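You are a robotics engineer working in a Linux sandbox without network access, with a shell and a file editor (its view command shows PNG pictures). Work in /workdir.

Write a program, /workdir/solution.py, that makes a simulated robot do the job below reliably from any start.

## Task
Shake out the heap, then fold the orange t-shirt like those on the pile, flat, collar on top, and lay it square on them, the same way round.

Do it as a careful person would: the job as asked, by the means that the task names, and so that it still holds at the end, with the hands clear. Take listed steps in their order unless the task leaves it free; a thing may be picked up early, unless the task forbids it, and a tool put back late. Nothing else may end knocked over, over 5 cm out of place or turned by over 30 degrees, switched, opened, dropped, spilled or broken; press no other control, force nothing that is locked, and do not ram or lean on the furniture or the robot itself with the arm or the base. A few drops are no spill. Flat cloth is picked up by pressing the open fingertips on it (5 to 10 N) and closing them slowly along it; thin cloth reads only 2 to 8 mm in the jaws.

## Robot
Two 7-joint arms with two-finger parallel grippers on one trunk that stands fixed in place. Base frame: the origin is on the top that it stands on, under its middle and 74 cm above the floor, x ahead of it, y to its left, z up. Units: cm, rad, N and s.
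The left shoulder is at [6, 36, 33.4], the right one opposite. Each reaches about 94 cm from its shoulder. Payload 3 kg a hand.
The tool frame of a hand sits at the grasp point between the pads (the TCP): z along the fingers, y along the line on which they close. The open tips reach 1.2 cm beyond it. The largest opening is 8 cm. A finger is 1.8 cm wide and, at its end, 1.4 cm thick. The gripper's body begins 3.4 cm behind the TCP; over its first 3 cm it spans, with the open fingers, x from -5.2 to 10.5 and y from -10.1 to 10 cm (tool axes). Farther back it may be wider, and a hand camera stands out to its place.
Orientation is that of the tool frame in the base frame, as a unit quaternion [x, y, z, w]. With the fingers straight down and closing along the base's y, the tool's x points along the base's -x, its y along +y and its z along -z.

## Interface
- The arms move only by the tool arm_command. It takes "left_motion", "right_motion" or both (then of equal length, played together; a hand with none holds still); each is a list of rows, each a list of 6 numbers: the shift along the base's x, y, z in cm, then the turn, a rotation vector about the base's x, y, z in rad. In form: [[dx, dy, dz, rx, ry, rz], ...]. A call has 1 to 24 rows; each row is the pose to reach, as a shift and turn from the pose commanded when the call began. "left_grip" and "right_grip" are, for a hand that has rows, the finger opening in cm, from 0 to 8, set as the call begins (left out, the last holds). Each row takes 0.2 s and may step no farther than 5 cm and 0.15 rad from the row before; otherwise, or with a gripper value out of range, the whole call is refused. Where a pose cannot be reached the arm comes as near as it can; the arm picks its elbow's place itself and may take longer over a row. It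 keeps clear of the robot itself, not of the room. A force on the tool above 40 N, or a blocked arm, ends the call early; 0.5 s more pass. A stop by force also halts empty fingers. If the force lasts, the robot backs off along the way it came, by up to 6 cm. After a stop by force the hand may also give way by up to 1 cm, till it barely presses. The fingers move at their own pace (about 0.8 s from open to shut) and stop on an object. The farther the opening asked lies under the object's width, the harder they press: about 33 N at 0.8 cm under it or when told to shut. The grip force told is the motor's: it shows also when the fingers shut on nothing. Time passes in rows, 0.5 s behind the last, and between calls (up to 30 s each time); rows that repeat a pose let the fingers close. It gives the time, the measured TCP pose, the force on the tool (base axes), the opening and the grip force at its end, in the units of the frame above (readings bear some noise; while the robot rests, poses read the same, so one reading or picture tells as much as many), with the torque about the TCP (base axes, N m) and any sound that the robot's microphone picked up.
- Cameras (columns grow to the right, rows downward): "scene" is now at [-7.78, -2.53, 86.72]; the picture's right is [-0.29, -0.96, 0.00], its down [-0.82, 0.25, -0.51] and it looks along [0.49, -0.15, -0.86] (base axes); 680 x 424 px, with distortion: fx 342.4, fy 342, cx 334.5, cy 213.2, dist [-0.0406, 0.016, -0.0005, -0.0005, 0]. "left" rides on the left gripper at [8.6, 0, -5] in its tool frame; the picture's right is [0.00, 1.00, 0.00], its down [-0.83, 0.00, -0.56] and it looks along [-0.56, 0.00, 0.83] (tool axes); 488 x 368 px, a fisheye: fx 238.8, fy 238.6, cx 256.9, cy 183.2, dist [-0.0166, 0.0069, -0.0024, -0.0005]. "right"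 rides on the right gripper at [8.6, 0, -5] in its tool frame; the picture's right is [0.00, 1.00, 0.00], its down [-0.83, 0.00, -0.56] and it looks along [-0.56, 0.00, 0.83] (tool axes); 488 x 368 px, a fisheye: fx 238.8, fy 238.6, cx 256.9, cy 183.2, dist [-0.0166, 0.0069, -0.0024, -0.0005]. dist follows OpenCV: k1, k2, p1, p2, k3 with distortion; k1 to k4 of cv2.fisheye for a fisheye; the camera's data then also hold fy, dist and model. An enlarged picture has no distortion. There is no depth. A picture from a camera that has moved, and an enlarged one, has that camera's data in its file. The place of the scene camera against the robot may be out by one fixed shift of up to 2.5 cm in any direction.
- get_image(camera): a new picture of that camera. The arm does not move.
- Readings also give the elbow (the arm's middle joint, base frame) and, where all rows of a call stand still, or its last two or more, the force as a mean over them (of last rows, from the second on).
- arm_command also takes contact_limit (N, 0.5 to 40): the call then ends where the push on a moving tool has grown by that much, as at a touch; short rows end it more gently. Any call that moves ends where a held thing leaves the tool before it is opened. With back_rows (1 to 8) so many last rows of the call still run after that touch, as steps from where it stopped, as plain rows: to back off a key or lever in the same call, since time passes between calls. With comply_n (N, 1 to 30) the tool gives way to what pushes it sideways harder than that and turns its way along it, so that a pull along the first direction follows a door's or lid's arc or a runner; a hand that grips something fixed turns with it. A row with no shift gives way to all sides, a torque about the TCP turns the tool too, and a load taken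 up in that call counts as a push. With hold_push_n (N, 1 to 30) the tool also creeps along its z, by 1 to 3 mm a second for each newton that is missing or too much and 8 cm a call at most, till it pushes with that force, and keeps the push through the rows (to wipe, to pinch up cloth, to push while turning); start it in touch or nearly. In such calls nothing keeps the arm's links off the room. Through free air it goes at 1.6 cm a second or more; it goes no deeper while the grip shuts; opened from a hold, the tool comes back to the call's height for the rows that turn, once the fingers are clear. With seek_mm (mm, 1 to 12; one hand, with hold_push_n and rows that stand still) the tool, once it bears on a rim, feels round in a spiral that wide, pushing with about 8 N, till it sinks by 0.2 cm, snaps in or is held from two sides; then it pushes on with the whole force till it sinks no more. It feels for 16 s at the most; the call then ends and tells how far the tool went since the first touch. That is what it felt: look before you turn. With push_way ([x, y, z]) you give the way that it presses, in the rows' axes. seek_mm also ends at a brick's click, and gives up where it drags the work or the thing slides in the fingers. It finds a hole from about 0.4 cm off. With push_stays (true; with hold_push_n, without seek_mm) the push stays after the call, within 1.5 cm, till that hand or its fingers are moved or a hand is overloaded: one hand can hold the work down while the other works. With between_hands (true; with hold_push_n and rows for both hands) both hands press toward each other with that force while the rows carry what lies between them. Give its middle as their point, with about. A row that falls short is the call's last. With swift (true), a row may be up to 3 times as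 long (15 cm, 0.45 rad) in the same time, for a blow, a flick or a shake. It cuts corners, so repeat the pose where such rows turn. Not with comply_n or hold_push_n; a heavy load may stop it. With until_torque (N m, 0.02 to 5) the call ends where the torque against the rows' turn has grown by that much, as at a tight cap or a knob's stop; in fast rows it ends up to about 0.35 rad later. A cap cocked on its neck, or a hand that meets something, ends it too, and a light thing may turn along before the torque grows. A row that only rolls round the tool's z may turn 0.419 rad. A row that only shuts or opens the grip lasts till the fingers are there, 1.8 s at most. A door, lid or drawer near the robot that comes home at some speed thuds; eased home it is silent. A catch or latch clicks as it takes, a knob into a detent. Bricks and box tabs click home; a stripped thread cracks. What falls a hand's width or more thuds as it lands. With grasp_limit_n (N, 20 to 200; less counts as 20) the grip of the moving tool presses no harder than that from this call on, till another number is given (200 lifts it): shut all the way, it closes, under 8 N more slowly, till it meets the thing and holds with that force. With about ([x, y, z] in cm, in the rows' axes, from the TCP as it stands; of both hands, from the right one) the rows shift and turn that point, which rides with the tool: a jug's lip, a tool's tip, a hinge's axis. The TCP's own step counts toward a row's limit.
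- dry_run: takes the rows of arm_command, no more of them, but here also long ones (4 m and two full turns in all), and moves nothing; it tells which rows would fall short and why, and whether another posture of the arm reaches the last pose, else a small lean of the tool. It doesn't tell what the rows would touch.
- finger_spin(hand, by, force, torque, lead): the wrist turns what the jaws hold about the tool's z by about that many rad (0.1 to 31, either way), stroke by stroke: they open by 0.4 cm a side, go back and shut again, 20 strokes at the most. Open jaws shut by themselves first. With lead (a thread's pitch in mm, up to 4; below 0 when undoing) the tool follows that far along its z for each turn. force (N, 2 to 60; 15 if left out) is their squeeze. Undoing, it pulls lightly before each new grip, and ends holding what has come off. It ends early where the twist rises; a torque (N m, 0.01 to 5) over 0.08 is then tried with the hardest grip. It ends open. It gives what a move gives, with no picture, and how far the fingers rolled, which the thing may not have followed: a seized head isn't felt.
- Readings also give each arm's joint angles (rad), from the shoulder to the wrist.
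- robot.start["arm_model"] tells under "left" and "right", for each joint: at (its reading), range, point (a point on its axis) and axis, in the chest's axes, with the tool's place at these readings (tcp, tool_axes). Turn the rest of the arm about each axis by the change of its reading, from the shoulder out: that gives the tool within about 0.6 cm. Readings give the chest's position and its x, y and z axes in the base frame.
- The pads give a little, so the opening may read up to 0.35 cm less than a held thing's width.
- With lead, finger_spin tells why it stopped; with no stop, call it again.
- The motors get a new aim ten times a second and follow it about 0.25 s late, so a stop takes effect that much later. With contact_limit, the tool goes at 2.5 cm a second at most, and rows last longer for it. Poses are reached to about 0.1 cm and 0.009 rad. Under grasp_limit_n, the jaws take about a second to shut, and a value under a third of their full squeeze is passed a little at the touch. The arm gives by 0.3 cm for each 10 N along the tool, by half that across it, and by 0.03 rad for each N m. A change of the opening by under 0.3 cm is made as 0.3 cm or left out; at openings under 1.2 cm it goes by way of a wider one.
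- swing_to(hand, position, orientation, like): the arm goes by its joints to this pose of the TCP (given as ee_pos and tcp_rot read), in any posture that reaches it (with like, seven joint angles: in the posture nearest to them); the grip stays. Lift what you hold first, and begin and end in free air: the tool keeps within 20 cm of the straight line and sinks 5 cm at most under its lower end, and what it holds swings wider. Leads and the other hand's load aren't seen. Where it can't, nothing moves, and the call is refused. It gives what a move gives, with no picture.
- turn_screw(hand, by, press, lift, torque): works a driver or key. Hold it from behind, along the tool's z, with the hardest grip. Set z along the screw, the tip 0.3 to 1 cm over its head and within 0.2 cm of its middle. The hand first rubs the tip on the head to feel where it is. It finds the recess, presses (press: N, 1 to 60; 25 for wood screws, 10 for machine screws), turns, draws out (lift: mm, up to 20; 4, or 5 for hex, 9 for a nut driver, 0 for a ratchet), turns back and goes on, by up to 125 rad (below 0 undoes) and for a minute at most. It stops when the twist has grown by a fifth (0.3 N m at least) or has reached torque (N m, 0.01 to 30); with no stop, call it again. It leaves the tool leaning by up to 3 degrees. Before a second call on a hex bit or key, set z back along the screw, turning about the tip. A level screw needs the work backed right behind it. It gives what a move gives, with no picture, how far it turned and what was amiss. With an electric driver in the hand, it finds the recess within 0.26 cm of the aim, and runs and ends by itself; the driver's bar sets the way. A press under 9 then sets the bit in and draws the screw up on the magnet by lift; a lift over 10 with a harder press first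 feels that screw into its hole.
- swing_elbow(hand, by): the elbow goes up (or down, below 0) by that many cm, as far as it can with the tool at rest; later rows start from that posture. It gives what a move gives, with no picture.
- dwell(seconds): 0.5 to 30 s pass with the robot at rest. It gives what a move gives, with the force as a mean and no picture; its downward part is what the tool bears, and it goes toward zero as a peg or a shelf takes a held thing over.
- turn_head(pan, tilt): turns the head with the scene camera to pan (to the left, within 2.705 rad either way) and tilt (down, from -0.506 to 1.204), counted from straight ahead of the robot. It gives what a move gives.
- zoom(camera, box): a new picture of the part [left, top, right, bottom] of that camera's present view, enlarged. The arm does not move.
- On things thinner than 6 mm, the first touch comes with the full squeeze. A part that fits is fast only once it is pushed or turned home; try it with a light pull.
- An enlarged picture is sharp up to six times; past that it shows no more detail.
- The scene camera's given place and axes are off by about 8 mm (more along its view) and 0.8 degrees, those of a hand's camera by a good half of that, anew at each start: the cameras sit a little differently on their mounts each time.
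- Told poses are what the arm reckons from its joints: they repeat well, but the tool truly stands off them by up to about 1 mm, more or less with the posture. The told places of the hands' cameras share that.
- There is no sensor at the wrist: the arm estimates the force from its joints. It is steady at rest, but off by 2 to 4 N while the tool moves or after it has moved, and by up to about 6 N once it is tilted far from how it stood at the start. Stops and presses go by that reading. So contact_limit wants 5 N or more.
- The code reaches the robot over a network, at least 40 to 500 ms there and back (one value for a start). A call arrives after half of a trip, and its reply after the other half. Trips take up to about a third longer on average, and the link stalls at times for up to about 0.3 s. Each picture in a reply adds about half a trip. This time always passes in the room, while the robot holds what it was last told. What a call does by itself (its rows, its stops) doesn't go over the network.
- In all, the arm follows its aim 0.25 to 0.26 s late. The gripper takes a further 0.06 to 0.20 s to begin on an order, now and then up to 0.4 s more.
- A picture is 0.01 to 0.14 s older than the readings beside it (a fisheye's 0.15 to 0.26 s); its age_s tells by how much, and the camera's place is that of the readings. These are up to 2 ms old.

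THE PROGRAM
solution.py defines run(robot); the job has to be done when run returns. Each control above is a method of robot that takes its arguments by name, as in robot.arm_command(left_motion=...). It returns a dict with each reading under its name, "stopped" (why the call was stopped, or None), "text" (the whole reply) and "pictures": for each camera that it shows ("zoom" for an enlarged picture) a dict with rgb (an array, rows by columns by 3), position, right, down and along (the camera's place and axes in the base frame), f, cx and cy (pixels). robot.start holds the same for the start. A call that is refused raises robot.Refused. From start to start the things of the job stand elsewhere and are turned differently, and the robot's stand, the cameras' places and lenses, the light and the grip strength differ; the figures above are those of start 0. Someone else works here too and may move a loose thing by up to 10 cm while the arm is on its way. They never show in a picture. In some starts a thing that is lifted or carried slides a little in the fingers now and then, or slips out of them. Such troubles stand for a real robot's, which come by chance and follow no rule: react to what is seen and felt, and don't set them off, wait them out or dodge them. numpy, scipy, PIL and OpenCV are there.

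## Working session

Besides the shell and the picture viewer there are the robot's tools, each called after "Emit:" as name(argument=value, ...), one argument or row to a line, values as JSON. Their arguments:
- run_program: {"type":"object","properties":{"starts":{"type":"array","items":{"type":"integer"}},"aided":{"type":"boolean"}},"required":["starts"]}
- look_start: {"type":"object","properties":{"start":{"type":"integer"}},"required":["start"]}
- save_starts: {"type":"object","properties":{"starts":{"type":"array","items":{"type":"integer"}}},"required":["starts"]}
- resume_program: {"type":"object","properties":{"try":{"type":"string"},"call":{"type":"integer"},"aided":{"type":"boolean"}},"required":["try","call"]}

Start 0 reads:
t: 0.0
left_ee_pos: [55.37, -8.05, 32.78]
left_tcp_rot: [-0.001, 1.0, -0.001, 0.0]
left_ft_force: [0.0, 0.0, 0.0]
left_ft_torque: [0.0, 0.0, 0.0]
left_width: 8.0
left_grasp_force: 0.0
left_joint angles: [0.644, 0.354, 0.098, 1.602, -0.035, 1.187, 0.75]
left_elbow: [20.4, 24.1, 60.21]
right_ee_pos: [39.12, -40.87, 28.07]
right_tcp_rot: [0.0, 1.0, 0.0, 0.0]
right_ft_force: [0.0, 0.0, 0.0]
right_ft_torque: [0.0, 0.0, 0.0]
right_width: 8.0
right_grasp_force: 0.0
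right_joint angles: [-0.182, -0.618, 0.037, 2.798, 0.026, 0.962, -0.166]
right_elbow: [-5.29, -33.59, 63.92]
chest position: [0.02, 0.0, 33.4]
chest axes: [[1.0, 0.0, 0.0], [0.0, 1.0, 0.0], [0.0, 0.0, 1.0]]
head pan, tilt: [-0.298, 1.031]
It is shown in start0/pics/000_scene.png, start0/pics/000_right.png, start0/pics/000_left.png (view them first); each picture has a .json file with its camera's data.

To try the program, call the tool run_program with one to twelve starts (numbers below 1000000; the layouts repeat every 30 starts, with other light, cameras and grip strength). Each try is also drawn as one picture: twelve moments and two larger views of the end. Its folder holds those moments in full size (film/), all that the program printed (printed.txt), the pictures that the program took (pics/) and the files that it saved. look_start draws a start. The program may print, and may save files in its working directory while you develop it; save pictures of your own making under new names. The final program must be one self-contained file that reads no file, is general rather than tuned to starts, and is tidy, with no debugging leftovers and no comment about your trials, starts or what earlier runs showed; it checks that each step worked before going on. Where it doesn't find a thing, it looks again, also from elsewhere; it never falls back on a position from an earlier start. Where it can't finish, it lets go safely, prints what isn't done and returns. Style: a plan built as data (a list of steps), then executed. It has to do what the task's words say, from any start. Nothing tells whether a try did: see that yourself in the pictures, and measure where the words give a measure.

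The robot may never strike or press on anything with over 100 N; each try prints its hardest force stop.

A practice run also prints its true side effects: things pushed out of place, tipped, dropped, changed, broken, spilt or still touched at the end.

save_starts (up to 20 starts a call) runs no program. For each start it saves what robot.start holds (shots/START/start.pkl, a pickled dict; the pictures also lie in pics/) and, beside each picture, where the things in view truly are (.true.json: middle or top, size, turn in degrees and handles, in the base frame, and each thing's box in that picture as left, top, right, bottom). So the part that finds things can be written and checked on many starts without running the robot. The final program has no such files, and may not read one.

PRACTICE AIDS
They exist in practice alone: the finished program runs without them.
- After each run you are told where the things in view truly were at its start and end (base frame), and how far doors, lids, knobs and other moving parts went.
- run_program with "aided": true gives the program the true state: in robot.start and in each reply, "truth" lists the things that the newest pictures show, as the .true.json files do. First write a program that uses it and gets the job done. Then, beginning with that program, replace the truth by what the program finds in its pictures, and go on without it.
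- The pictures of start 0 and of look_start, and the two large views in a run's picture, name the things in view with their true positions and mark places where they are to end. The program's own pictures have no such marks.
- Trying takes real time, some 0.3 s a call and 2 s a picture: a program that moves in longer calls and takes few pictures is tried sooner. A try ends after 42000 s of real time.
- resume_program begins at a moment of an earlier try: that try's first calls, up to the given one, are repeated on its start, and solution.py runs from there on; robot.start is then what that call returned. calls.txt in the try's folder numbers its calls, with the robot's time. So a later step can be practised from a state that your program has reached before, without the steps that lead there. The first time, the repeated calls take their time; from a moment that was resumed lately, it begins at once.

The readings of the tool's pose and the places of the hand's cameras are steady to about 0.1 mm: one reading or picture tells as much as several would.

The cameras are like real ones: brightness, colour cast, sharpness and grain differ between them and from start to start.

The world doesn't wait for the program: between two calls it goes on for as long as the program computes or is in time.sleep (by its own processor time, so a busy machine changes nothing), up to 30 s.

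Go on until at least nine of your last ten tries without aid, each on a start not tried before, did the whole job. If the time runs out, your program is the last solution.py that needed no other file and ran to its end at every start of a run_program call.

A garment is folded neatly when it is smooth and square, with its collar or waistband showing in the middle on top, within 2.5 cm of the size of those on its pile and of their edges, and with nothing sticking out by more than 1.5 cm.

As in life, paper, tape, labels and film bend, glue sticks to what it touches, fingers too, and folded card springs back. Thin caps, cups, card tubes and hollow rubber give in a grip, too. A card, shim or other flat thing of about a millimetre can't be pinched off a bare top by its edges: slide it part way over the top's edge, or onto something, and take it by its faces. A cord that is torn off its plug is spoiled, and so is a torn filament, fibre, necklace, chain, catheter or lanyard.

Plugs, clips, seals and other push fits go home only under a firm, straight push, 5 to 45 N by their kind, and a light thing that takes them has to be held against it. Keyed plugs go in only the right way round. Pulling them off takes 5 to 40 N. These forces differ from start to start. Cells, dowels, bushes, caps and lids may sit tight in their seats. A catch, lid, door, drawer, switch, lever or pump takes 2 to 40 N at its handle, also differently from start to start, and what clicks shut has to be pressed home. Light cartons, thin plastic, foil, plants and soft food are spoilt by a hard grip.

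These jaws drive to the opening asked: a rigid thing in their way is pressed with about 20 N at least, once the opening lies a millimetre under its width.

```bash
cd /workdir; ls -laR . | head -60; cat start0/pics/*.json; nproc; free -g; python3 -c "import numpy,scipy,cv2;print(numpy.__version__,scipy.__version__,cv2.__version__)"; pip list 2>/dev/null
```

```text
.:
total 16
drwxr-xr-x  4 agent agent 4096 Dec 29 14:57 .
drwxr-xr-x 22 root  root  4096 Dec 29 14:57 ..
drwxr-xr-x  2 agent agent 4096 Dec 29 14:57 pics
drwxr-xr-x  3 agent agent 4096 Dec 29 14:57 start0

./pics:
total 8
drwxr-xr-x 2 agent agent 4096 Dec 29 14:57 .
drwxr-xr-x 4 agent agent 4096 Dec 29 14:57 ..

./start0:
total 12
drwxr-xr-x 3 agent agent 4096 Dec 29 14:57 .
drwxr-xr-x 4 agent agent 4096 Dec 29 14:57 ..
drwxr-xr-x 2 agent agent 4096 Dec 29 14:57 pics

./start0/pics:
total 916
drwxr-xr-x 2 agent agent   4096 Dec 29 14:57 .
drwxr-xr-x 3 agent agent   4096 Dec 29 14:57 ..
-rw-r--r-- 1 agent agent    269 Jan  1  1970 000_left.json
-rw-r--r-- 1 agent agent 239210 Jan  1  1970 000_left.png
-rw-r--r-- 1 agent agent    270 Jan  1  1970 000_right.json
-rw-r--r-- 1 agent agent 231123 Jan  1  1970 000_right.png
-rw-r--r-- 1 agent agent    275 Jan  1  1970 000_scene.json
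-rw-r--r-- 1 agent agent 442343 Jan  1  1970 000_scene.png
{"position": [46.7, -8.07, 37.77], "right": [-0.0019, 1.0, 0.0013], "down": [0.8271, 0.0009, 0.5621], "along": [0.5621, 0.0022, -0.8271], "f": 238.8, "cx": 256.9, "cy": 183.2, "fy": 238.6, "dist": [-0.0166, 0.0069, -0.0024, -0.0005], "model": "fisheye", "age_s": 0.253}{"position": [30.5, -40.93, 33.07], "right": [-0.0009, 1.0, 0.002], "down": [0.8265, -0.0004, 0.5628], "along": [0.5628, 0.0021, -0.8265], "f": 238.8, "cx": 256.9, "cy": 183.2, "fy": 238.6, "dist": [-0.0166, 0.0069, -0.0024, -0.0005], "model": "fisheye", "age_s": 0.222}{"position": [-7.78, -2.53, 86.72], "right": [-0.2946, -0.9556, 0.0], "down": [-0.8197, 0.2527, -0.5141], "along": [0.4913, -0.1515, -0.8577], "f": 342.4, "cx": 334.5, "cy": 213.2, "fy": 342.0, "dist": [-0.0406, 0.016, -0.0005, -0.0005, 0], "model": "radial", "age_s": 0.037}2
               total        used        free      shared  buff/cache   available
Mem:               3           0           3           0           0           3
Swap:              0           0           0
2.3.5 1.16.1 4.12.0
```

View /workdir/start0/pics/000_scene.png

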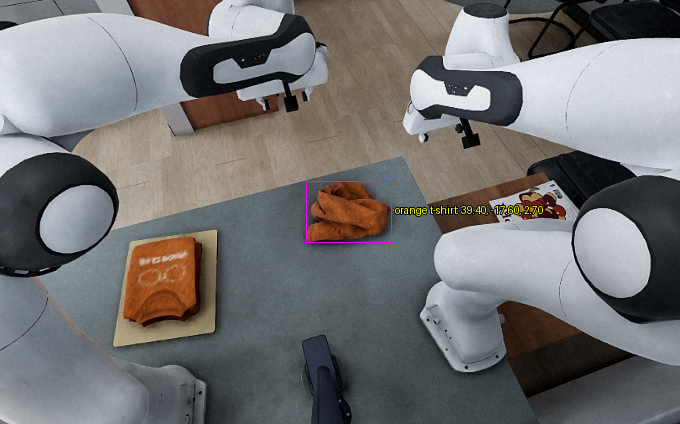

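View /workdir/start0/pics/000_right.png

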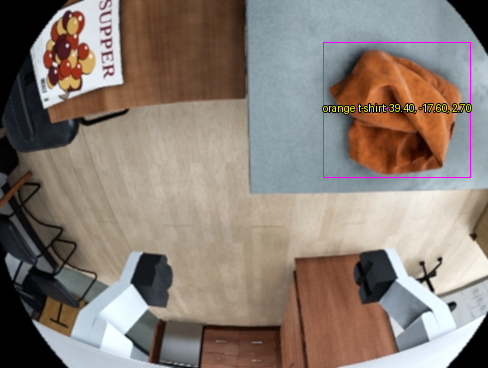

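View /workdir/start0/pics/000_left.png

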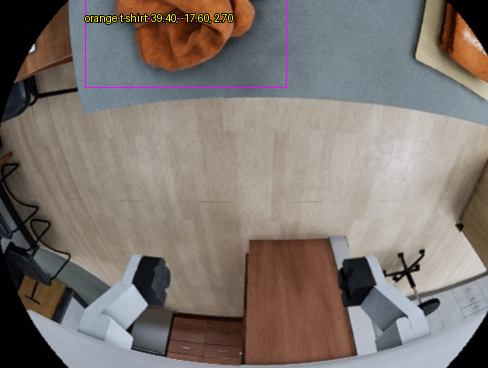

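Emit:
save_starts(
  starts=[0,1,2,3,4,5,6,7,8,9,10,11,12,13,14,15,16,17,18,19],
)

```text
shots/0: start.pkl, pics/000_scene.true.json, pics/000_right.true.json, pics/000_left.true.json
shots/1: start.pkl, pics/000_scene.true.json, pics/000_right.true.json, pics/000_left.true.json
shots/2: start.pkl, pics/000_scene.true.json, pics/000_right.true.json, pics/000_left.true.json
shots/3: start.pkl, pics/000_scene.true.json, pics/000_right.true.json, pics/000_left.true.json
shots/4: start.pkl, pics/000_scene.true.json, pics/000_right.true.json, pics/000_left.true.json
shots/5: start.pkl, pics/000_scene.true.json, pics/000_right.true.json, pics/000_left.true.json
shots/6: start.pkl, pics/000_scene.true.json, pics/000_right.true.json, pics/000_left.true.json
shots/7: start.pkl, pics/000_scene.true.json, pics/000_right.true.json, pics/000_left.true.json
shots/8: start.pkl, pics/000_scene.true.json, pics/000_right.true.json, pics/000_left.true.json
shots/9: start.pkl, pics/000_scene.true.json, pics/000_right.true.json, pics/000_left.true.json
shots/10: start.pkl, pics/000_scene.true.json, pics/000_right.true.json, pics/000_left.true.json
shots/11: start.pkl, pics/000_scene.true.json, pics/000_right.true.json, pics/000_left.true.json
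shots/12: start.pkl, pics/000_scene.true.json, pics/000_right.true.json, pics/000_left.true.json
shots/13: start.pkl, pics/000_scene.true.json, pics/000_right.true.json, pics/000_left.true.json
shots/14: start.pkl, pics/000_scene.true.json, pics/000_right.true.json, pics/000_left.true.json
shots/15: start.pkl, pics/000_scene.true.json, pics/000_right.true.json, pics/000_left.true.json
shots/16: start.pkl, pics/000_scene.true.json, pics/000_right.true.json, pics/000_left.true.json
shots/17: start.pkl, pics/000_scene.true.json, pics/000_right.true.json, pics/000_left.true.json
shots/18: start.pkl, pics/000_scene.true.json, pics/000_right.true.json, pics/000_left.true.json
shots/19: start.pkl, pics/000_scene.true.json, pics/000_right.true.json, pics/000_left.true.json
```

Emit:
look_start(
  start=1,
)

```text
t: 0.0
left_ee_pos: [60.96, -10.41, 28.15]
left_tcp_rot: [0.0, 1.0, 0.0, 0.0]
left_ft_force: [0.0, 0.0, 0.0]
left_ft_torque: [0.0, 0.0, 0.0]
left_width: 8.0
left_grasp_force: 0.0
left_joint angles: [0.648, 0.588, 0.073, 1.356, -0.044, 1.199, 0.723]
left_elbow: [25.11, 20.79, 55.09]
right_ee_pos: [45.49, -49.29, 29.85]
right_tcp_rot: [0.0, 1.0, 0.0, 0.0]
right_ft_force: [0.0, 0.0, 0.0]
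right_ft_torque: [0.0, 0.0, 0.0]
right_width: 8.0
right_grasp_force: 0.1
right_joint angles: [-0.339, -0.356, 0.014, 2.539, 0.005, 0.958, -0.328]
right_elbow: [2.92, -34.8, 65.89]
chest position: [0.01, -0.02, 33.41]
chest axes: [[1.0, 0.0, 0.0], [0.0, 1.0, 0.0], [0.0, 0.0, 1.0]]
head pan, tilt: [-0.415, 1.033]
pictures: runs/002_start1/pics/000_scene.png, runs/002_start1/pics/000_right.png, runs/002_start1/pics/000_left.png
```

Emit:
save_starts(
  starts=[20,21,22,23,24,25,26,27,28,29],
)

```text
shots/20: start.pkl, pics/000_scene.true.json, pics/000_right.true.json, pics/000_left.true.json
shots/21: start.pkl, pics/000_scene.true.json, pics/000_right.true.json, pics/000_left.true.json
shots/22: start.pkl, pics/000_scene.true.json, pics/000_right.true.json, pics/000_left.true.json
shots/23: start.pkl, pics/000_scene.true.json, pics/000_right.true.json, pics/000_left.true.json
shots/24: start.pkl, pics/000_scene.true.json, pics/000_right.true.json, pics/000_left.true.json
shots/25: start.pkl, pics/000_scene.true.json, pics/000_right.true.json, pics/000_left.true.json
shots/26: start.pkl, pics/000_scene.true.json, pics/000_right.true.json, pics/000_left.true.json
shots/27: start.pkl, pics/000_scene.true.json, pics/000_right.true.json, pics/000_left.true.json
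shots/28: start.pkl, pics/000_scene.true.json, pics/000_right.true.json, pics/000_left.true.json
shots/29: start.pkl, pics/000_scene.true.json, pics/000_right.true.json, pics/000_left.true.json
```

```bash
cd /workdir; cat shots/0/pics/*.true.json; echo; python3 -c "
import pickle
d=pickle.load(open('shots/0/start.pkl','rb'))
for k,v in d.items():
    if k=='pictures':
        for c,p in v.items(): print(c,{a:(b if a!='rgb' else b.shape) for a,b in p.items()})
    else: print(k,repr(v))
"; for i in $(seq 0 19); do cat shots/$i/pics/000_scene.true.json; echo; done
```

```text
{"time_s": 0.0, "things": [{"name": "orange t-shirt", "centre": [39.4, -17.6, 2.7], "corners": [[48.1, -13.2, 4.4], [34.8, -4.7, 0.3], [31.2, -26.0, 0.8], [48.1, -26.2, 0.7]], "top_z": 7.7, "own_corners": [[38.8, -16.8, 0.1], [39.7, -22.6, 0.1], [40.3, -26.6, 0.2], [38.2, -8.5, 0.1]], "lies_open": 0.24, "neck": [34.6, -27.2, 0.3], "box": [85, -54, 286, 87]}]}{"time_s": 0.0, "things": [{"name": "orange t-shirt", "centre": [39.4, -17.6, 2.7], "corners": [[48.1, -13.2, 4.4], [34.8, -4.7, 0.3], [31.2, -26.0, 0.8], [48.1, -26.2, 0.7]], "top_z": 7.7, "own_corners": [[38.8, -16.8, 0.1], [39.7, -22.6, 0.1], [40.3, -26.6, 0.2], [38.2, -8.5, 0.1]], "lies_open": 0.24, "neck": [34.6, -27.2, 0.3], "box": [323, 42, 470, 177]}]}{"time_s": 0.0, "things": [{"name": "orange t-shirt", "centre": [39.4, -17.6, 2.7], "corners": [[48.1, -13.2, 4.4], [34.8, -4.7, 0.3], [31.2, -26.0, 0.8], [48.1, -26.2, 0.7]], "top_z": 7.7, "own_corners": [[38.8, -16.8, 0.1], [39.7, -22.6, 0.1], [40.3, -26.6, 0.2], [38.2, -8.5, 0.1]], "lies_open": 0.24, "neck": [34.6, -27.2, 0.3], "box": [306, 181, 391, 242]}]}
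stopped None
text 't: 0.0\nleft_ee_pos: [55.37, -8.05, 32.78]\nleft_tcp_rot: [-0.001, 1.0, -0.001, 0.0]\nleft_ft_force: [0.0, 0.0, 0.0]\nleft_ft_torque: [0.0, 0.0, 0.0]\nleft_width: 8.0\nleft_grasp_force: 0.0\nleft_joint angles: [0.644, 0.354, 0.098, 1.602, -0.035, 1.187, 0.75]\nleft_elbow: [20.4, 24.1, 60.21]\nright_ee_pos: [39.12, -40.87, 28.07]\nright_tcp_rot: [0.0, 1.0, 0.0, 0.0]\nright_ft_force: [0.0, 0.0, 0.0]\nright_ft_torque: [0.0, 0.0, 0.0]\nright_width: 8.0\nright_grasp_force: 0.0\nright_joint angles: [-0.182, -0.618, 0.037, 2.798, 0.026, 0.962, -0.166]\nright_elbow: [-5.29, -33.59, 63.92]\nchest position: [0.02, 0.0, 33.4]\nchest axes: [[1.0, 0.0, 0.0], [0.0, 1.0, 0.0], [0.0, 0.0, 1.0]]\nhead pan, tilt: [-0.298, 1.031]'
t 0.0
left_ee_pos [55.37, -8.05, 32.78]
left_tcp_rot [-0.001, 1.0, -0.001, 0.0]
left_ft_force [0.0, 0.0, 0.0]
left_ft_torque [0.0, 0.0, 0.0]
left_width 8.0
left_grasp_force 0.0
left_joint angles [0.644, 0.354, 0.098, 1.602, -0.035, 1.187, 0.75]
left_elbow [20.4, 24.1, 60.21]
right_ee_pos [39.12, -40.87, 28.07]
right_tcp_rot [0.0, 1.0, 0.0, 0.0]
right_ft_force [0.0, 0.0, 0.0]
right_ft_torque [0.0, 0.0, 0.0]
right_width 8.0
right_grasp_force 0.0
right_joint angles [-0.182, -0.618, 0.037, 2.798, 0.026, 0.962, -0.166]
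right_elbow [-5.29, -33.59, 63.92]
chest position [0.02, 0.0, 33.4]
chest axes [[1.0, 0.0, 0.0], [0.0, 1.0, 0.0], [0.0, 0.0, 1.0]]
head pan, tilt [-0.298, 1.031]
scene {'position': array([-7.78, -2.53, 86.72]), 'right': array([-0.2946, -0.9556,  0.    ]), 'down': array([-0.8197,  0.2527, -0.5141]), 'along': array([ 0.4913, -0.1515, -0.8577]), 'f': 342.4, 'cx': 334.5, 'cy': 213.2, 'fy': 342.0, 'dist': array([-0.0406,  0.016 , -0.0005, -0.0005,  0.    ]), 'model': 'radial', 'age_s': 0.037, 'rgb': (424, 680, 3)}
right {'position': array([ 30.5 , -40.93,  33.07]), 'right': array([-9.e-04,  1.e+00,  2.e-03]), 'down': array([ 8.265e-01, -4.000e-04,  5.628e-01]), 'along': array([ 0.5628,  0.0021, -0.8265]), 'f': 238.8, 'cx': 256.9, 'cy': 183.2, 'fy': 238.6, 'dist': array([-0.0166,  0.0069, -0.0024, -0.0005]), 'model': 'fisheye', 'age_s': 0.222, 'rgb': (368, 488, 3)}
left {'position': array([46.7 , -8.07, 37.77]), 'right': array([-0.0019,  1.    ,  0.0013]), 'down': array([0.8271, 0.0009, 0.5621]), 'along': array([ 0.5621,  0.0022, -0.8271]), 'f': 238.8, 'cx': 256.9, 'cy': 183.2, 'fy': 238.6, 'dist': array([-0.0166,  0.0069, -0.0024, -0.0005]), 'model': 'fisheye', 'age_s': 0.253, 'rgb': (368, 488, 3)}
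arm_model {'left': {'at': [0.6442, 0.35448, 0.09844, 1.60151, -0.03543, 1.18735, 0.75102], 'range': [[-2.86234, 2.86234], [-1.72788, 1.72788], [-2.86234, 2.86234], [0.10472, 3.03687], [-2.86234, 2.86234], [-0.57596, 3.12414], [-3.64774, 2.07694]], 'point': [[6.0, 36.0, 0.0], [6.0, 36.0, 0.0], [14.77, 29.41, 29.64], [20.44, 24.14, 26.79], [48.95, -2.02, 20.08], [48.95, -2.02, 20.08], [55.39, -8.03, 9.38]], 'axis': [[0.0, 0.0, -1.0], [0.6005, 0.7996, 0.0], [-0.2775, 0.2084, -0.9379], [0.6713, 0.7404, -0.0341], [-0.6785, 0.6323, 0.3739], [0.6814, 0.7319, -0.0013], [0.0007, 0.0011, 1.0]], 'slides': [False, False, False, False, False, False, False], 'tcp': [55.38, -8.04, -0.62], 'tool_axes': [[-1.0, -0.0013, 0.0007], [-0.0013, 1.0, -0.0011], [-0.0007, -0.0011, -1.0]]}, 'right': {'at': [-0.18169, -0.61715, 0.03665, 2.79689, 0.02583, 0.96133, -0.16668], 'range': [[-2.86234, 2.86234], [-1.72788, 1.72788], [-2.86234, 2.86234], [0.10472, 3.03687], [-2.86234, 2.86234], [-0.57596, 3.12414], [-3.64774, 2.07694]], 'point': [[6.0, -36.0, 0.0], [6.0, -36.0, 0.0], [-11.99, -32.7, 25.77], [-5.32, -33.61, 30.55], [30.43, -39.41, 15.34], [30.43, -39.41, 15.34], [39.11, -40.87, 4.64]], 'axis': [[0.0, 0.0, 1.0], [0.1807, 0.9835, 0.0], [-0.5692, 0.1046, 0.8155], [0.1512, 0.9883, -0.0212], [0.8088, -0.136, -0.5722], [0.1658, 0.9862, 0.0], [0.0004, -0.0001, -1.0]], 'slides': [False, False, False, False, False, False, False], 'tcp': [39.11, -40.87, -5.36], 'tool_axes': [[-1.0, 0.0, -0.0004], [0.0, 1.0, -0.0001], [0.0004, -0.0001, -1.0]]}}
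{"time_s": 0.0, "things": [{"name": "orange t-shirt", "centre": [39.4, -17.6, 2.7], "corners": [[48.1, -13.2, 4.4], [34.8, -4.7, 0.3], [31.2, -26.0, 0.8], [48.1, -26.2, 0.7]], "top_z": 7.7, "own_corners": [[38.8, -16.8, 0.1], [39.7, -22.6, 0.1], [40.3, -26.6, 0.2], [38.2, -8.5, 0.1]], "lies_open": 0.24, "neck": [34.6, -27.2, 0.3], "box": [306, 181, 391, 242]}]}
{"time_s": 0.0, "things": [{"name": "orange t-shirt", "centre": [40.8, -19.8, 2.8], "corners": [[49.2, -28.3, 1.3], [43.2, -8.9, 1.1], [29.5, -14.1, 0.7], [39.6, -29.7, 3.8]], "top_z": 7.3, "own_corners": [[46.9, -22.1, 0.2], [44.7, -13.1, 0.2], [41.9, -10.2, 0.1], [44.5, -28.3, 0.1]], "lies_open": 0.2, "neck": [31.0, -16.9, 0.2], "box": [281, 181, 342, 242]}]}
{"time_s": 0.0, "things": [{"name": "orange t-shirt", "centre": [40.7, -18.8, 2.8], "corners": [[52.5, -16.5, 1.3], [33.0, -10.7, 1.1], [29.8, -24.9, 0.7], [48.3, -25.3, 3.8]], "top_z": 7.3, "own_corners": [[46.1, -15.0, 0.2], [37.4, -11.8, 0.2], [33.5, -12.5, 0.1], [49.9, -20.4, 0.1]], "lies_open": 0.2, "neck": [32.9, -25.3, 0.2], "box": [285, 185, 354, 251]}]}
{"time_s": 0.0, "things": [{"name": "orange t-shirt", "centre": [40.3, -18.3, 2.8], "corners": [[50.2, -19.1, 3.8], [48.4, -9.5, 1.3], [29.2, -16.3, 1.1], [35.0, -29.8, 0.7]], "top_z": 7.3, "own_corners": [[42.3, -12.1, 0.2], [33.5, -14.7, 0.2], [30.7, -17.6, 0.1], [48.6, -14.2, 0.1]], "lies_open": 0.2, "neck": [37.8, -28.2, 0.2], "box": [240, 163, 329, 233]}]}
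{"time_s": 0.0, "things": [{"name": "orange t-shirt", "centre": [38.8, -19.0, 2.8], "corners": [[50.9, -22.4, 0.7], [38.1, -9.1, 3.8], [28.8, -12.3, 1.3], [38.4, -30.2, 1.1]], "top_z": 7.3, "own_corners": [[32.3, -17.9, 0.2], [36.2, -26.3, 0.2], [39.4, -28.6, 0.1], [33.5, -11.3, 0.1]], "lies_open": 0.2, "neck": [48.9, -20.0, 0.2], "box": [278, 185, 335, 248]}]}
{"time_s": 0.0, "things": [{"name": "orange t-shirt", "centre": [40.1, -20.3, 2.8], "corners": [[49.6, -14.4, 1.1], [36.3, -8.3, 0.7], [32.2, -26.4, 3.8], [40.0, -32.3, 1.3]], "top_z": 7.3, "own_corners": [[42.8, -26.3, 0.2], [47.6, -18.5, 0.2], [47.7, -14.4, 0.1], [36.7, -29.0, 0.1]], "lies_open": 0.2, "neck": [35.3, -11.3, 0.2], "box": [321, 174, 394, 233]}]}
{"time_s": 0.0, "things": [{"name": "orange t-shirt", "centre": [41.5, -19.4, 2.7], "corners": [[55.1, -18.1, 0.3], [35.4, -9.3, 0.8], [31.0, -25.7, 0.7], [42.8, -29.1, 3.7]], "top_z": 7.7, "own_corners": [[42.5, -19.0, 0.1], [36.6, -18.4, 0.1], [32.6, -17.9, 0.2], [50.6, -20.4, 0.1]], "lies_open": 0.24, "neck": [33.4, -12.3, 0.3], "box": [317, 185, 378, 254]}]}
{"time_s": 0.0, "things": [{"name": "orange t-shirt", "centre": [40.7, -18.7, 2.8], "corners": [[52.3, -15.7, 1.3], [32.5, -11.1, 1.1], [30.1, -25.5, 0.7], [48.6, -24.8, 3.8]], "top_z": 7.3, "own_corners": [[45.8, -14.6, 0.2], [37.0, -12.0, 0.2], [33.0, -12.9, 0.1], [50.0, -19.8, 0.1]], "lies_open": 0.2, "neck": [33.3, -25.7, 0.2], "box": [308, 169, 381, 239]}]}
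{"time_s": 0.0, "things": [{"name": "orange t-shirt", "centre": [40.7, -17.9, 2.7], "corners": [[50.0, -20.9, 4.4], [46.5, -5.4, 0.3], [29.0, -18.0, 0.8], [40.8, -30.1, 0.7]], "top_z": 7.7, "own_corners": [[40.9, -16.8, 0.1], [37.4, -21.6, 0.1], [35.0, -24.8, 0.2], [46.2, -10.5, 0.1]], "lies_open": 0.25, "neck": [30.5, -21.3, 0.3], "box": [297, 185, 366, 243]}]}
{"time_s": 0.0, "things": [{"name": "orange t-shirt", "centre": [40.5, -17.8, 2.7], "corners": [[50.1, -19.5, 4.4], [44.7, -4.7, 0.3], [28.9, -19.4, 0.8], [42.2, -29.8, 0.7]], "top_z": 7.7, "own_corners": [[40.5, -16.7, 0.1], [37.8, -21.9, 0.1], [35.8, -25.4, 0.2], [45.0, -9.8, 0.1]], "lies_open": 0.25, "neck": [30.9, -22.4, 0.3], "box": [263, 183, 336, 233]}]}
{"time_s": 0.0, "things": [{"name": "orange t-shirt", "centre": [40.9, -19.5, 2.8], "corners": [[51.5, -25.1, 1.3], [39.9, -8.3, 1.1], [28.4, -17.4, 0.7], [42.7, -29.3, 3.8]], "top_z": 7.3, "own_corners": [[47.4, -19.8, 0.2], [42.6, -12.0, 0.2], [39.1, -10.0, 0.1], [47.0, -26.5, 0.1]], "lies_open": 0.2, "neck": [30.7, -19.6, 0.2], "box": [289, 183, 361, 262]}]}
{"time_s": 0.0, "things": [{"name": "orange t-shirt", "centre": [39.3, -18.4, 2.8], "corners": [[45.6, -10.7, 3.8], [36.7, -6.7, 1.3], [31.3, -26.3, 1.1], [45.7, -29.2, 0.7]], "top_z": 7.3, "own_corners": [[35.3, -13.1, 0.2], [32.4, -21.8, 0.2], [33.1, -25.8, 0.1], [40.7, -9.2, 0.1]], "lies_open": 0.2, "neck": [45.9, -26.1, 0.2], "box": [253, 174, 335, 241]}]}
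{"time_s": 0.0, "things": [{"name": "orange t-shirt", "centre": [41.3, -18.6, 2.7], "corners": [[47.7, -25.9, 4.4], [52.7, -10.9, 0.3], [31.2, -12.6, 0.8], [35.1, -29.1, 0.7]], "top_z": 7.7, "own_corners": [[42.0, -17.7, 0.1], [36.6, -20.0, 0.1], [32.9, -21.5, 0.2], [49.8, -15.1, 0.1]], "lies_open": 0.24, "neck": [30.9, -16.2, 0.3], "box": [288, 180, 358, 245]}]}
{"time_s": 0.0, "things": [{"name": "orange t-shirt", "centre": [40.2, -20.3, 2.8], "corners": [[49.3, -13.8, 1.1], [35.6, -8.6, 0.7], [32.7, -26.9, 3.8], [40.8, -32.3, 1.3]], "top_z": 7.3, "own_corners": [[43.2, -26.1, 0.2], [47.5, -18.0, 0.2], [47.4, -14.0, 0.1], [37.3, -29.2, 0.1]], "lies_open": 0.21, "neck": [34.9, -11.6, 0.2], "box": [274, 188, 342, 245]}]}
{"time_s": 0.0, "things": [{"name": "orange t-shirt", "centre": [39.5, -20.3, 2.8], "corners": [[50.6, -21.1, 1.1], [43.4, -8.4, 0.7], [29.5, -20.6, 3.8], [32.3, -30.0, 1.3]], "top_z": 7.3, "own_corners": [[38.1, -26.7, 0.2], [46.6, -23.2, 0.2], [49.1, -20.0, 0.1], [31.6, -25.3, 0.1]], "lies_open": 0.2, "neck": [40.8, -10.2, 0.2], "box": [258, 195, 331, 250]}]}
{"time_s": 0.0, "things": [{"name": "orange t-shirt", "centre": [39.2, -17.7, 2.7], "corners": [[47.2, -12.2, 4.4], [32.9, -5.5, 0.3], [32.2, -27.1, 0.8], [48.9, -25.1, 0.7]], "top_z": 7.7, "own_corners": [[38.5, -17.0, 0.1], [40.2, -22.6, 0.1], [41.2, -26.4, 0.2], [36.8, -8.9, 0.1]], "lies_open": 0.24, "neck": [35.7, -27.8, 0.3], "box": [288, 185, 374, 259]}]}
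{"time_s": 0.0, "things": [{"name": "orange t-shirt", "centre": [39.2, -20.2, 2.8], "corners": [[49.5, -24.4, 1.1], [46.6, -10.0, 0.7], [29.6, -17.3, 3.8], [29.4, -27.1, 1.3]], "top_z": 7.3, "own_corners": [[35.9, -25.8, 0.2], [45.0, -25.2, 0.2], [48.4, -22.9, 0.1], [30.1, -22.5, 0.1]], "lies_open": 0.2, "neck": [43.6, -11.0, 0.2], "box": [304, 181, 376, 242]}]}
{"time_s": 0.0, "things": [{"name": "orange t-shirt", "centre": [38.8, -20.6, 2.7], "corners": [[50.5, -21.4, 0.8], [39.6, -8.5, 0.7], [29.8, -17.0, 4.4], [32.0, -32.6, 0.3]], "top_z": 7.7, "own_corners": [[38.6, -21.7, 0.1], [42.3, -17.2, 0.1], [45.0, -14.2, 0.2], [32.7, -27.6, 0.1]], "lies_open": 0.25, "neck": [49.2, -18.1, 0.3], "box": [245, 206, 331, 267]}]}
{"time_s": 0.0, "things": [{"name": "orange t-shirt", "centre": [38.9, -18.7, 2.8], "corners": [[49.1, -26.1, 0.7], [41.8, -9.1, 3.8], [32.0, -8.9, 1.3], [34.7, -29.0, 1.1]], "top_z": 7.3, "own_corners": [[33.2, -15.4, 0.2], [34.0, -24.5, 0.2], [36.2, -27.9, 0.1], [36.6, -9.6, 0.1]], "lies_open": 0.2, "neck": [48.1, -23.1, 0.2], "box": [270, 183, 343, 249]}]}
{"time_s": 0.0, "things": [{"name": "orange t-shirt", "centre": [40.9, -18.0, 2.7], "corners": [[49.7, -22.0, 4.4], [48.1, -6.3, 0.3], [29.2, -16.8, 0.8], [39.6, -30.1, 0.7]], "top_z": 7.7, "own_corners": [[41.1, -17.0, 0.1], [37.2, -21.3, 0.1], [34.4, -24.2, 0.2], [47.2, -11.3, 0.1]], "lies_open": 0.24, "neck": [30.4, -20.2, 0.3], "box": [314, 160, 404, 238]}]}
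```

```bash
cd /workdir; mkdir -p w; cat > w/mont.py <<'E'
import pickle,cv2,numpy as np
ims=[]
for i in range(30):
    d=pickle.load(open(f'shots/{i}/start.pkl','rb'))
    im=d['pictures']['scene']['rgb'][:,:,::-1].copy()
    cv2.putText(im,str(i),(5,30),0,1,(0,0,255),2)
    ims.append(im)
    print(i,d['left_ee_pos'],d['right_ee_pos'],d['head pan, tilt'],d['pictures']['scene']['position'],d['pictures']['scene']['f'],d['chest position'],d['arm_model']['left']['point'][0])
for k in range(3):
    s=ims[k*12:k*12+12]
    while len(s)<12:s.append(s[0]*0)
    cv2.imwrite(f'w/m{k}.png',np.vstack([np.hstack(s[r*3:r*3+3]) for r in range(4)]))
E
python3 w/mont.py
```

```text
0 [55.37, -8.05, 32.78] [39.12, -40.87, 28.07] [-0.298, 1.031] [-7.78 -2.53 86.72] 342.4 [0.02, 0.0, 33.4] [6.0, 36.0, 0.0]
1 [60.96, -10.41, 28.15] [45.49, -49.29, 29.85] [-0.415, 1.033] [-8.16 -3.46 86.7 ] 291.7 [0.01, -0.02, 33.41] [6.0, 36.0, 0.0]
2 [55.86, -0.88, 29.06] [42.1, -55.21, 28.01] [-0.443, 1.025] [-8.19 -3.71 86.77] 326.7 [-0.0, -0.01, 33.4] [6.0, 36.0, 0.0]
3 [48.55, -1.38, 33.66] [37.2, -41.8, 36.13] [-0.534, 1.059] [-8.83 -4.23 86.48] 365.9 [-0.01, -0.01, 33.42] [6.0, 36.0, 0.0]
4 [55.53, -7.18, 30.59] [37.04, -38.48, 28.33] [-0.49, 1.049] [-8.58 -3.97 86.56] 286.9 [0.01, 0.01, 33.39] [6.0, 36.0, 0.0]
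5 [56.46, -4.65, 26.9] [41.39, -54.29, 30.84] [-0.225, 1.058] [-7.86 -1.86 86.5 ] 327.9 [-0.01, 0.01, 33.4] [6.0, 36.0, 0.0]
6 [55.58, -6.61, 35.06] [43.28, -54.31, 26.61] [-0.258, 1.028] [-7.66 -2.2  86.75] 305.7 [0.01, 0.0, 33.39] [6.0, 36.0, 0.0]
7 [48.47, -2.93, 36.5] [44.38, -47.1, 27.03] [-0.265, 1.047] [-7.86 -2.22 86.58] 348.8 [0.02, 0.01, 33.39] [6.0, 36.0, 0.0]
8 [55.31, -8.53, 29.59] [39.75, -56.97, 27.63] [-0.3, 1.035] [-7.83 -2.54 86.68] 271.2 [0.0, -0.01, 33.4] [6.0, 36.0, 0.0]
9 [55.84, -4.09, 34.5] [31.06, -41.45, 36.42] [-0.541, 1.058] [-8.85 -4.3  86.49] 272.0 [-0.01, -0.0, 33.39] [6.0, 36.0, 0.0]
10 [55.31, -8.77, 28.4] [35.3, -38.47, 29.01] [-0.387, 1.028] [-8.02 -3.25 86.74] 369.7 [-0.0, -0.01, 33.38] [6.0, 36.0, 0.0]
11 [54.95, -10.67, 34.41] [35.32, -50.03, 26.28] [-0.534, 1.075] [-8.97 -4.15 86.35] 358.3 [-0.0, 0.01, 33.41] [6.0, 36.0, 0.0]
12 [53.87, -5.53, 31.86] [44.37, -50.42, 32.14] [-0.424, 1.031] [-8.18 -3.54 86.71] 302.7 [-0.02, -0.0, 33.41] [6.0, 36.0, 0.0]
13 [58.96, -3.85, 26.22] [39.85, -54.06, 28.31] [-0.447, 1.033] [-8.27 -3.7  86.69] 298.7 [-0.01, 0.03, 33.4] [6.0, 36.0, 0.0]
14 [56.9, -10.05, 27.35] [35.98, -52.2, 33.06] [-0.604, 1.0] [-8.69 -5.04 86.98] 294.2 [0.01, -0.0, 33.39] [6.0, 36.0, 0.0]
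15 [51.99, -1.42, 33.98] [34.61, -44.86, 30.15] [-0.372, 1.023] [-7.93 -3.15 86.78] 364.6 [0.01, 0.0, 33.41] [6.0, 36.0, 0.0]
16 [54.91, -2.66, 35.55] [37.12, -56.26, 27.96] [-0.337, 1.04] [-7.97 -2.81 86.64] 318.5 [0.0, 0.0, 33.41] [6.0, 36.0, 0.0]
17 [60.59, -0.38, 28.13] [42.09, -52.97, 36.71] [-0.62, 0.979] [-8.61 -5.26 87.17] 335.9 [-0.02, 0.01, 33.39] [6.0, 36.0, 0.0]
18 [54.99, -10.82, 30.49] [38.92, -54.75, 28.79] [-0.463, 1.04] [-8.39 -3.79 86.64] 326.8 [-0.0, 0.01, 33.41] [6.0, 36.0, 0.0]
19 [60.77, -7.19, 26.33] [38.23, -43.7, 28.98] [-0.164, 1.087] [-8.06 -1.31 86.25] 362.5 [0.01, -0.0, 33.4] [6.0, 36.0, 0.0]
20 [48.45, -1.49, 33.66] [34.46, -42.16, 32.74] [-0.501, 1.065] [-8.75 -3.97 86.44] 291.4 [-0.01, 0.0, 33.4] [6.0, 36.0, 0.0]
21 [47.92, -7.59, 35.82] [46.53, -51.82, 28.98] [-0.571, 0.941] [-8.08 -5.09 87.53] 366.9 [0.0, 0.01, 33.39] [6.0, 36.0, 0.0]
22 [62.7, -8.45, 25.73] [36.96, -56.76, 30.25] [-0.169, 1.049] [-7.69 -1.41 86.58] 317.5 [-0.01, -0.0, 33.43] [6.0, 36.0, 0.0]
23 [54.34, -3.67, 28.89] [39.76, -42.38, 26.78] [-0.557, 1.079] [-9.09 -4.3  86.33] 316.0 [0.01, 0.0, 33.38] [6.0, 36.0, 0.0]
24 [58.37, -6.33, 31.38] [41.44, -44.67, 28.16] [-0.66, 0.944] [-8.59 -5.75 87.51] 320.1 [0.01, 0.0, 33.4] [6.0, 36.0, 0.0]
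25 [58.25, -3.4, 36.38] [33.33, -41.54, 35.61] [-0.134, 1.087] [-8.02 -1.08 86.25] 299.1 [0.01, 0.01, 33.41] [6.0, 36.0, 0.0]
26 [61.3, -2.99, 34.65] [44.97, -51.82, 26.27] [-0.475, 1.056] [-8.58 -3.82 86.51] 288.4 [0.02, -0.0, 33.41] [6.0, 36.0, 0.0]
27 [59.99, -7.49, 28.8] [32.75, -44.15, 34.48] [-0.351, 1.035] [-7.98 -2.93 86.68] 322.4 [0.0, -0.01, 33.4] [6.0, 36.0, 0.0]
28 [55.36, -5.18, 34.21] [47.83, -50.32, 30.53] [-0.229, 1.049] [-7.8  -1.91 86.57] 353.8 [-0.01, -0.0, 33.4] [6.0, 36.0, 0.0]
29 [52.38, -3.16, 32.3] [46.38, -48.52, 30.34] [-0.29, 1.037] [-7.82 -2.43 86.66] 341.6 [-0.01, 0.01, 33.4] [6.0, 36.0, 0.0]
```

View /workdir/w/m0.png

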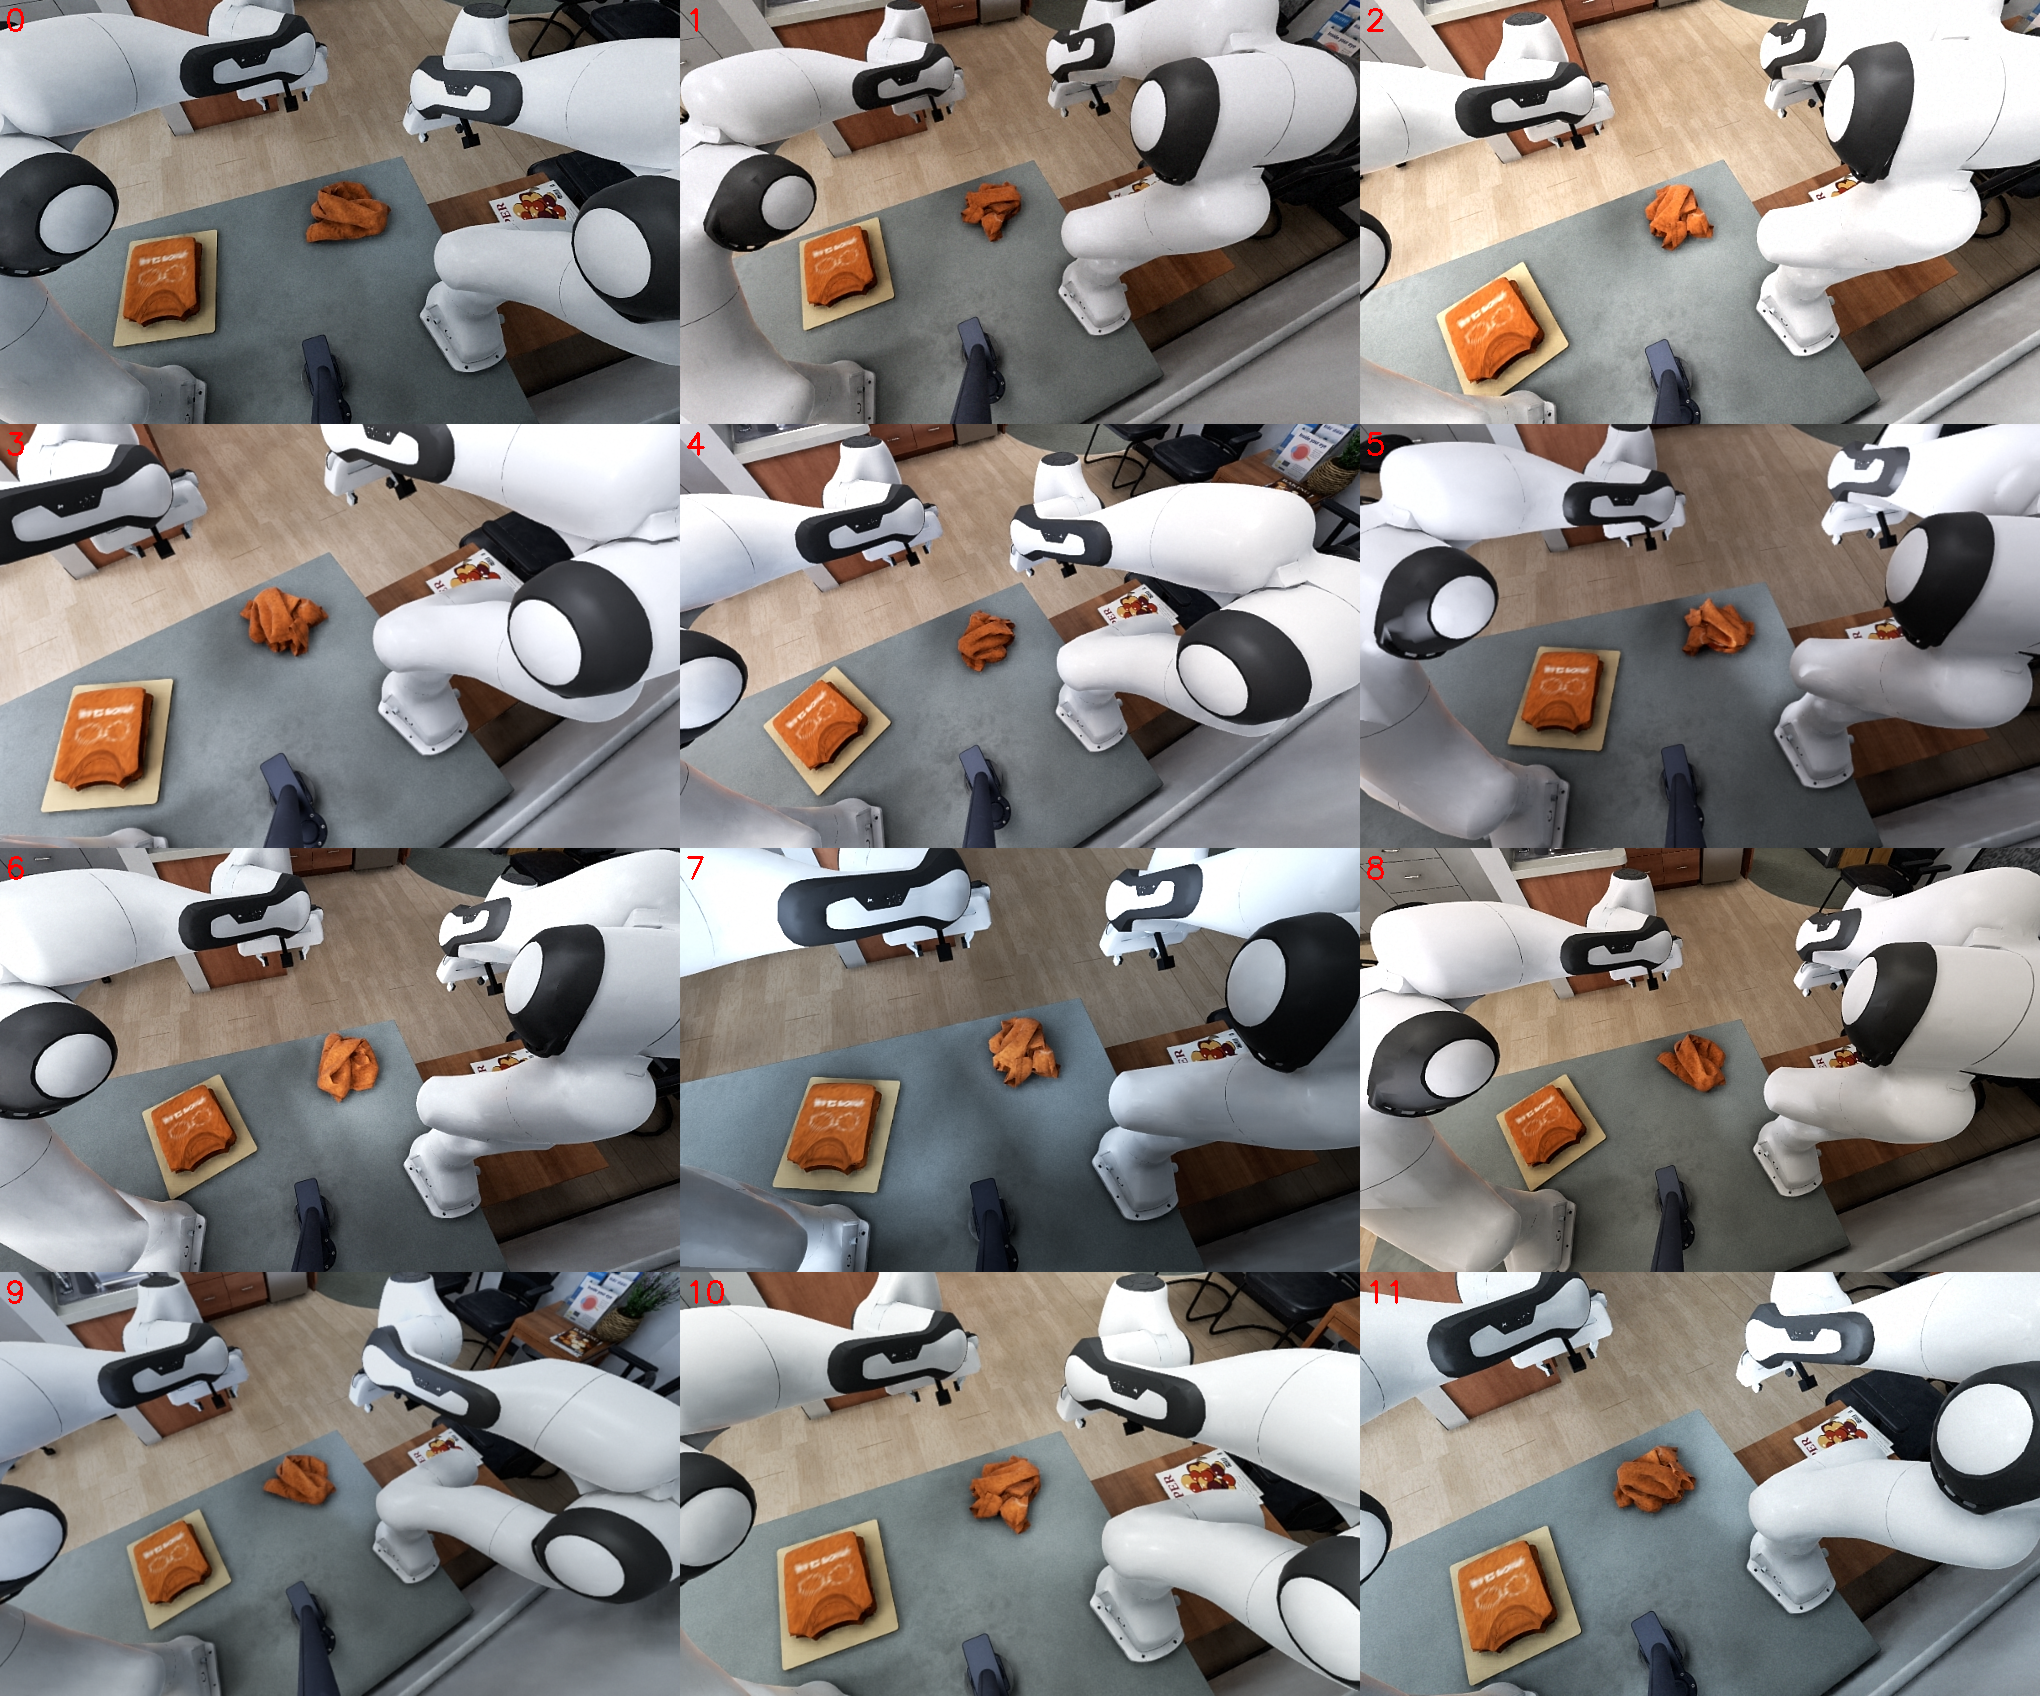

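```bash
cd /workdir; cat > w/geo.py <<'E'
import numpy as np, cv2, json, pickle
def project(c,P):
    P=np.asarray(P,float); d=P-np.asarray(c['position'])
    x=d@np.asarray(c['right']); y=d@np.asarray(c['down']); z=d@np.asarray(c['along'])
    k=c.get('dist'); fy=c.get('fy',c['f'])
    if c.get('model')=='fisheye':
        r=np.hypot(x,y)+1e-9; th=np.arctan2(r,z); t2=th*th
        td=th*(1+t2*(k[0]+t2*(k[1]+t2*(k[2]+t2*k[3]))))
        a,b=td*x/r,td*y/r
    else:
        z=np.maximum(z,1e-3); a,b=x/z,y/z
        if k is not None and len(k):
            r2=a*a+b*b; g=1+r2*(k[0]+r2*(k[1]+r2*k[4]))
            a,b=a*g+2*k[2]*a*b+k[3]*(r2+2*a*a), b*g+k[2]*(r2+2*b*b)+2*k[3]*a*b
    return np.stack([c['cx']+c['f']*a,c['cy']+fy*b],-1)
def top(c,z=0,x0=-20,x1=70,y0=-60,y1=70,s=8):
    xs=x1-np.arange(int((x1-x0)*s))/s; ys=y1-np.arange(int((y1-y0)*s))/s
    X,Y=np.meshgrid(xs,ys,indexing='ij')
    uv=project(c,np.stack([X,Y,X*0+z],-1)).astype(np.float32)
    return cv2.remap(c['rgb'],uv[...,0],uv[...,1],cv2.INTER_CUBIC)
def grid(im,x0=-20,x1=70,y0=-60,y1=70,s=8,st=10):
    im=im.copy();o=im.copy()
    for x in range(int(np.ceil(x0/st)*st),int(x1),st):
        cv2.line(o,(0,int((x1-x)*s)),(im.shape[1],int((x1-x)*s)),(255,255,0),1);cv2.putText(im,str(x),(2,int((x1-x)*s)-2),0,.4,(255,255,0),1);cv2.putText(o,str(x),(2,int((x1-x)*s)-2),0,.4,(255,255,0),1)
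    for y in range(int(np.ceil(y0/st)*st),int(y1),st):
        cv2.line(o,(int((y1-y)*s),0),(int((y1-y)*s),im.shape[0]),(255,255,0),1);cv2.putText(im,str(y),(int((y1-y)*s)+2,12),0,.4,(255,255,0),1);cv2.putText(o,str(y),(int((y1-y)*s)+2,12),0,.4,(255,255,0),1)
    return cv2.addWeighted(im,.7,o,.3,0)
def load(p):
    c=json.load(open(p[:-4]+'.json')); c['rgb']=cv2.imread(p)[:,:,::-1].copy(); return c
def save(p,im): cv2.imwrite(p,im[:,:,::-1])
E
cat > w/t1.py <<'E'
from geo import *
ims=[]
for i in range(0,30):
    d=pickle.load(open(f'../shots/{i}/start.pkl','rb'))
    im=grid(top(d['pictures']['scene'],s=3),s=3)
    cv2.putText(im,str(i),(5,260),0,1,(255,0,0),2)
    ims.append(im)
save('m.png',np.vstack([np.hstack(ims[r*5:r*5+5]) for r in range(6)]))
E
cd w; python3 t1.py
```

```text
(no output)
```

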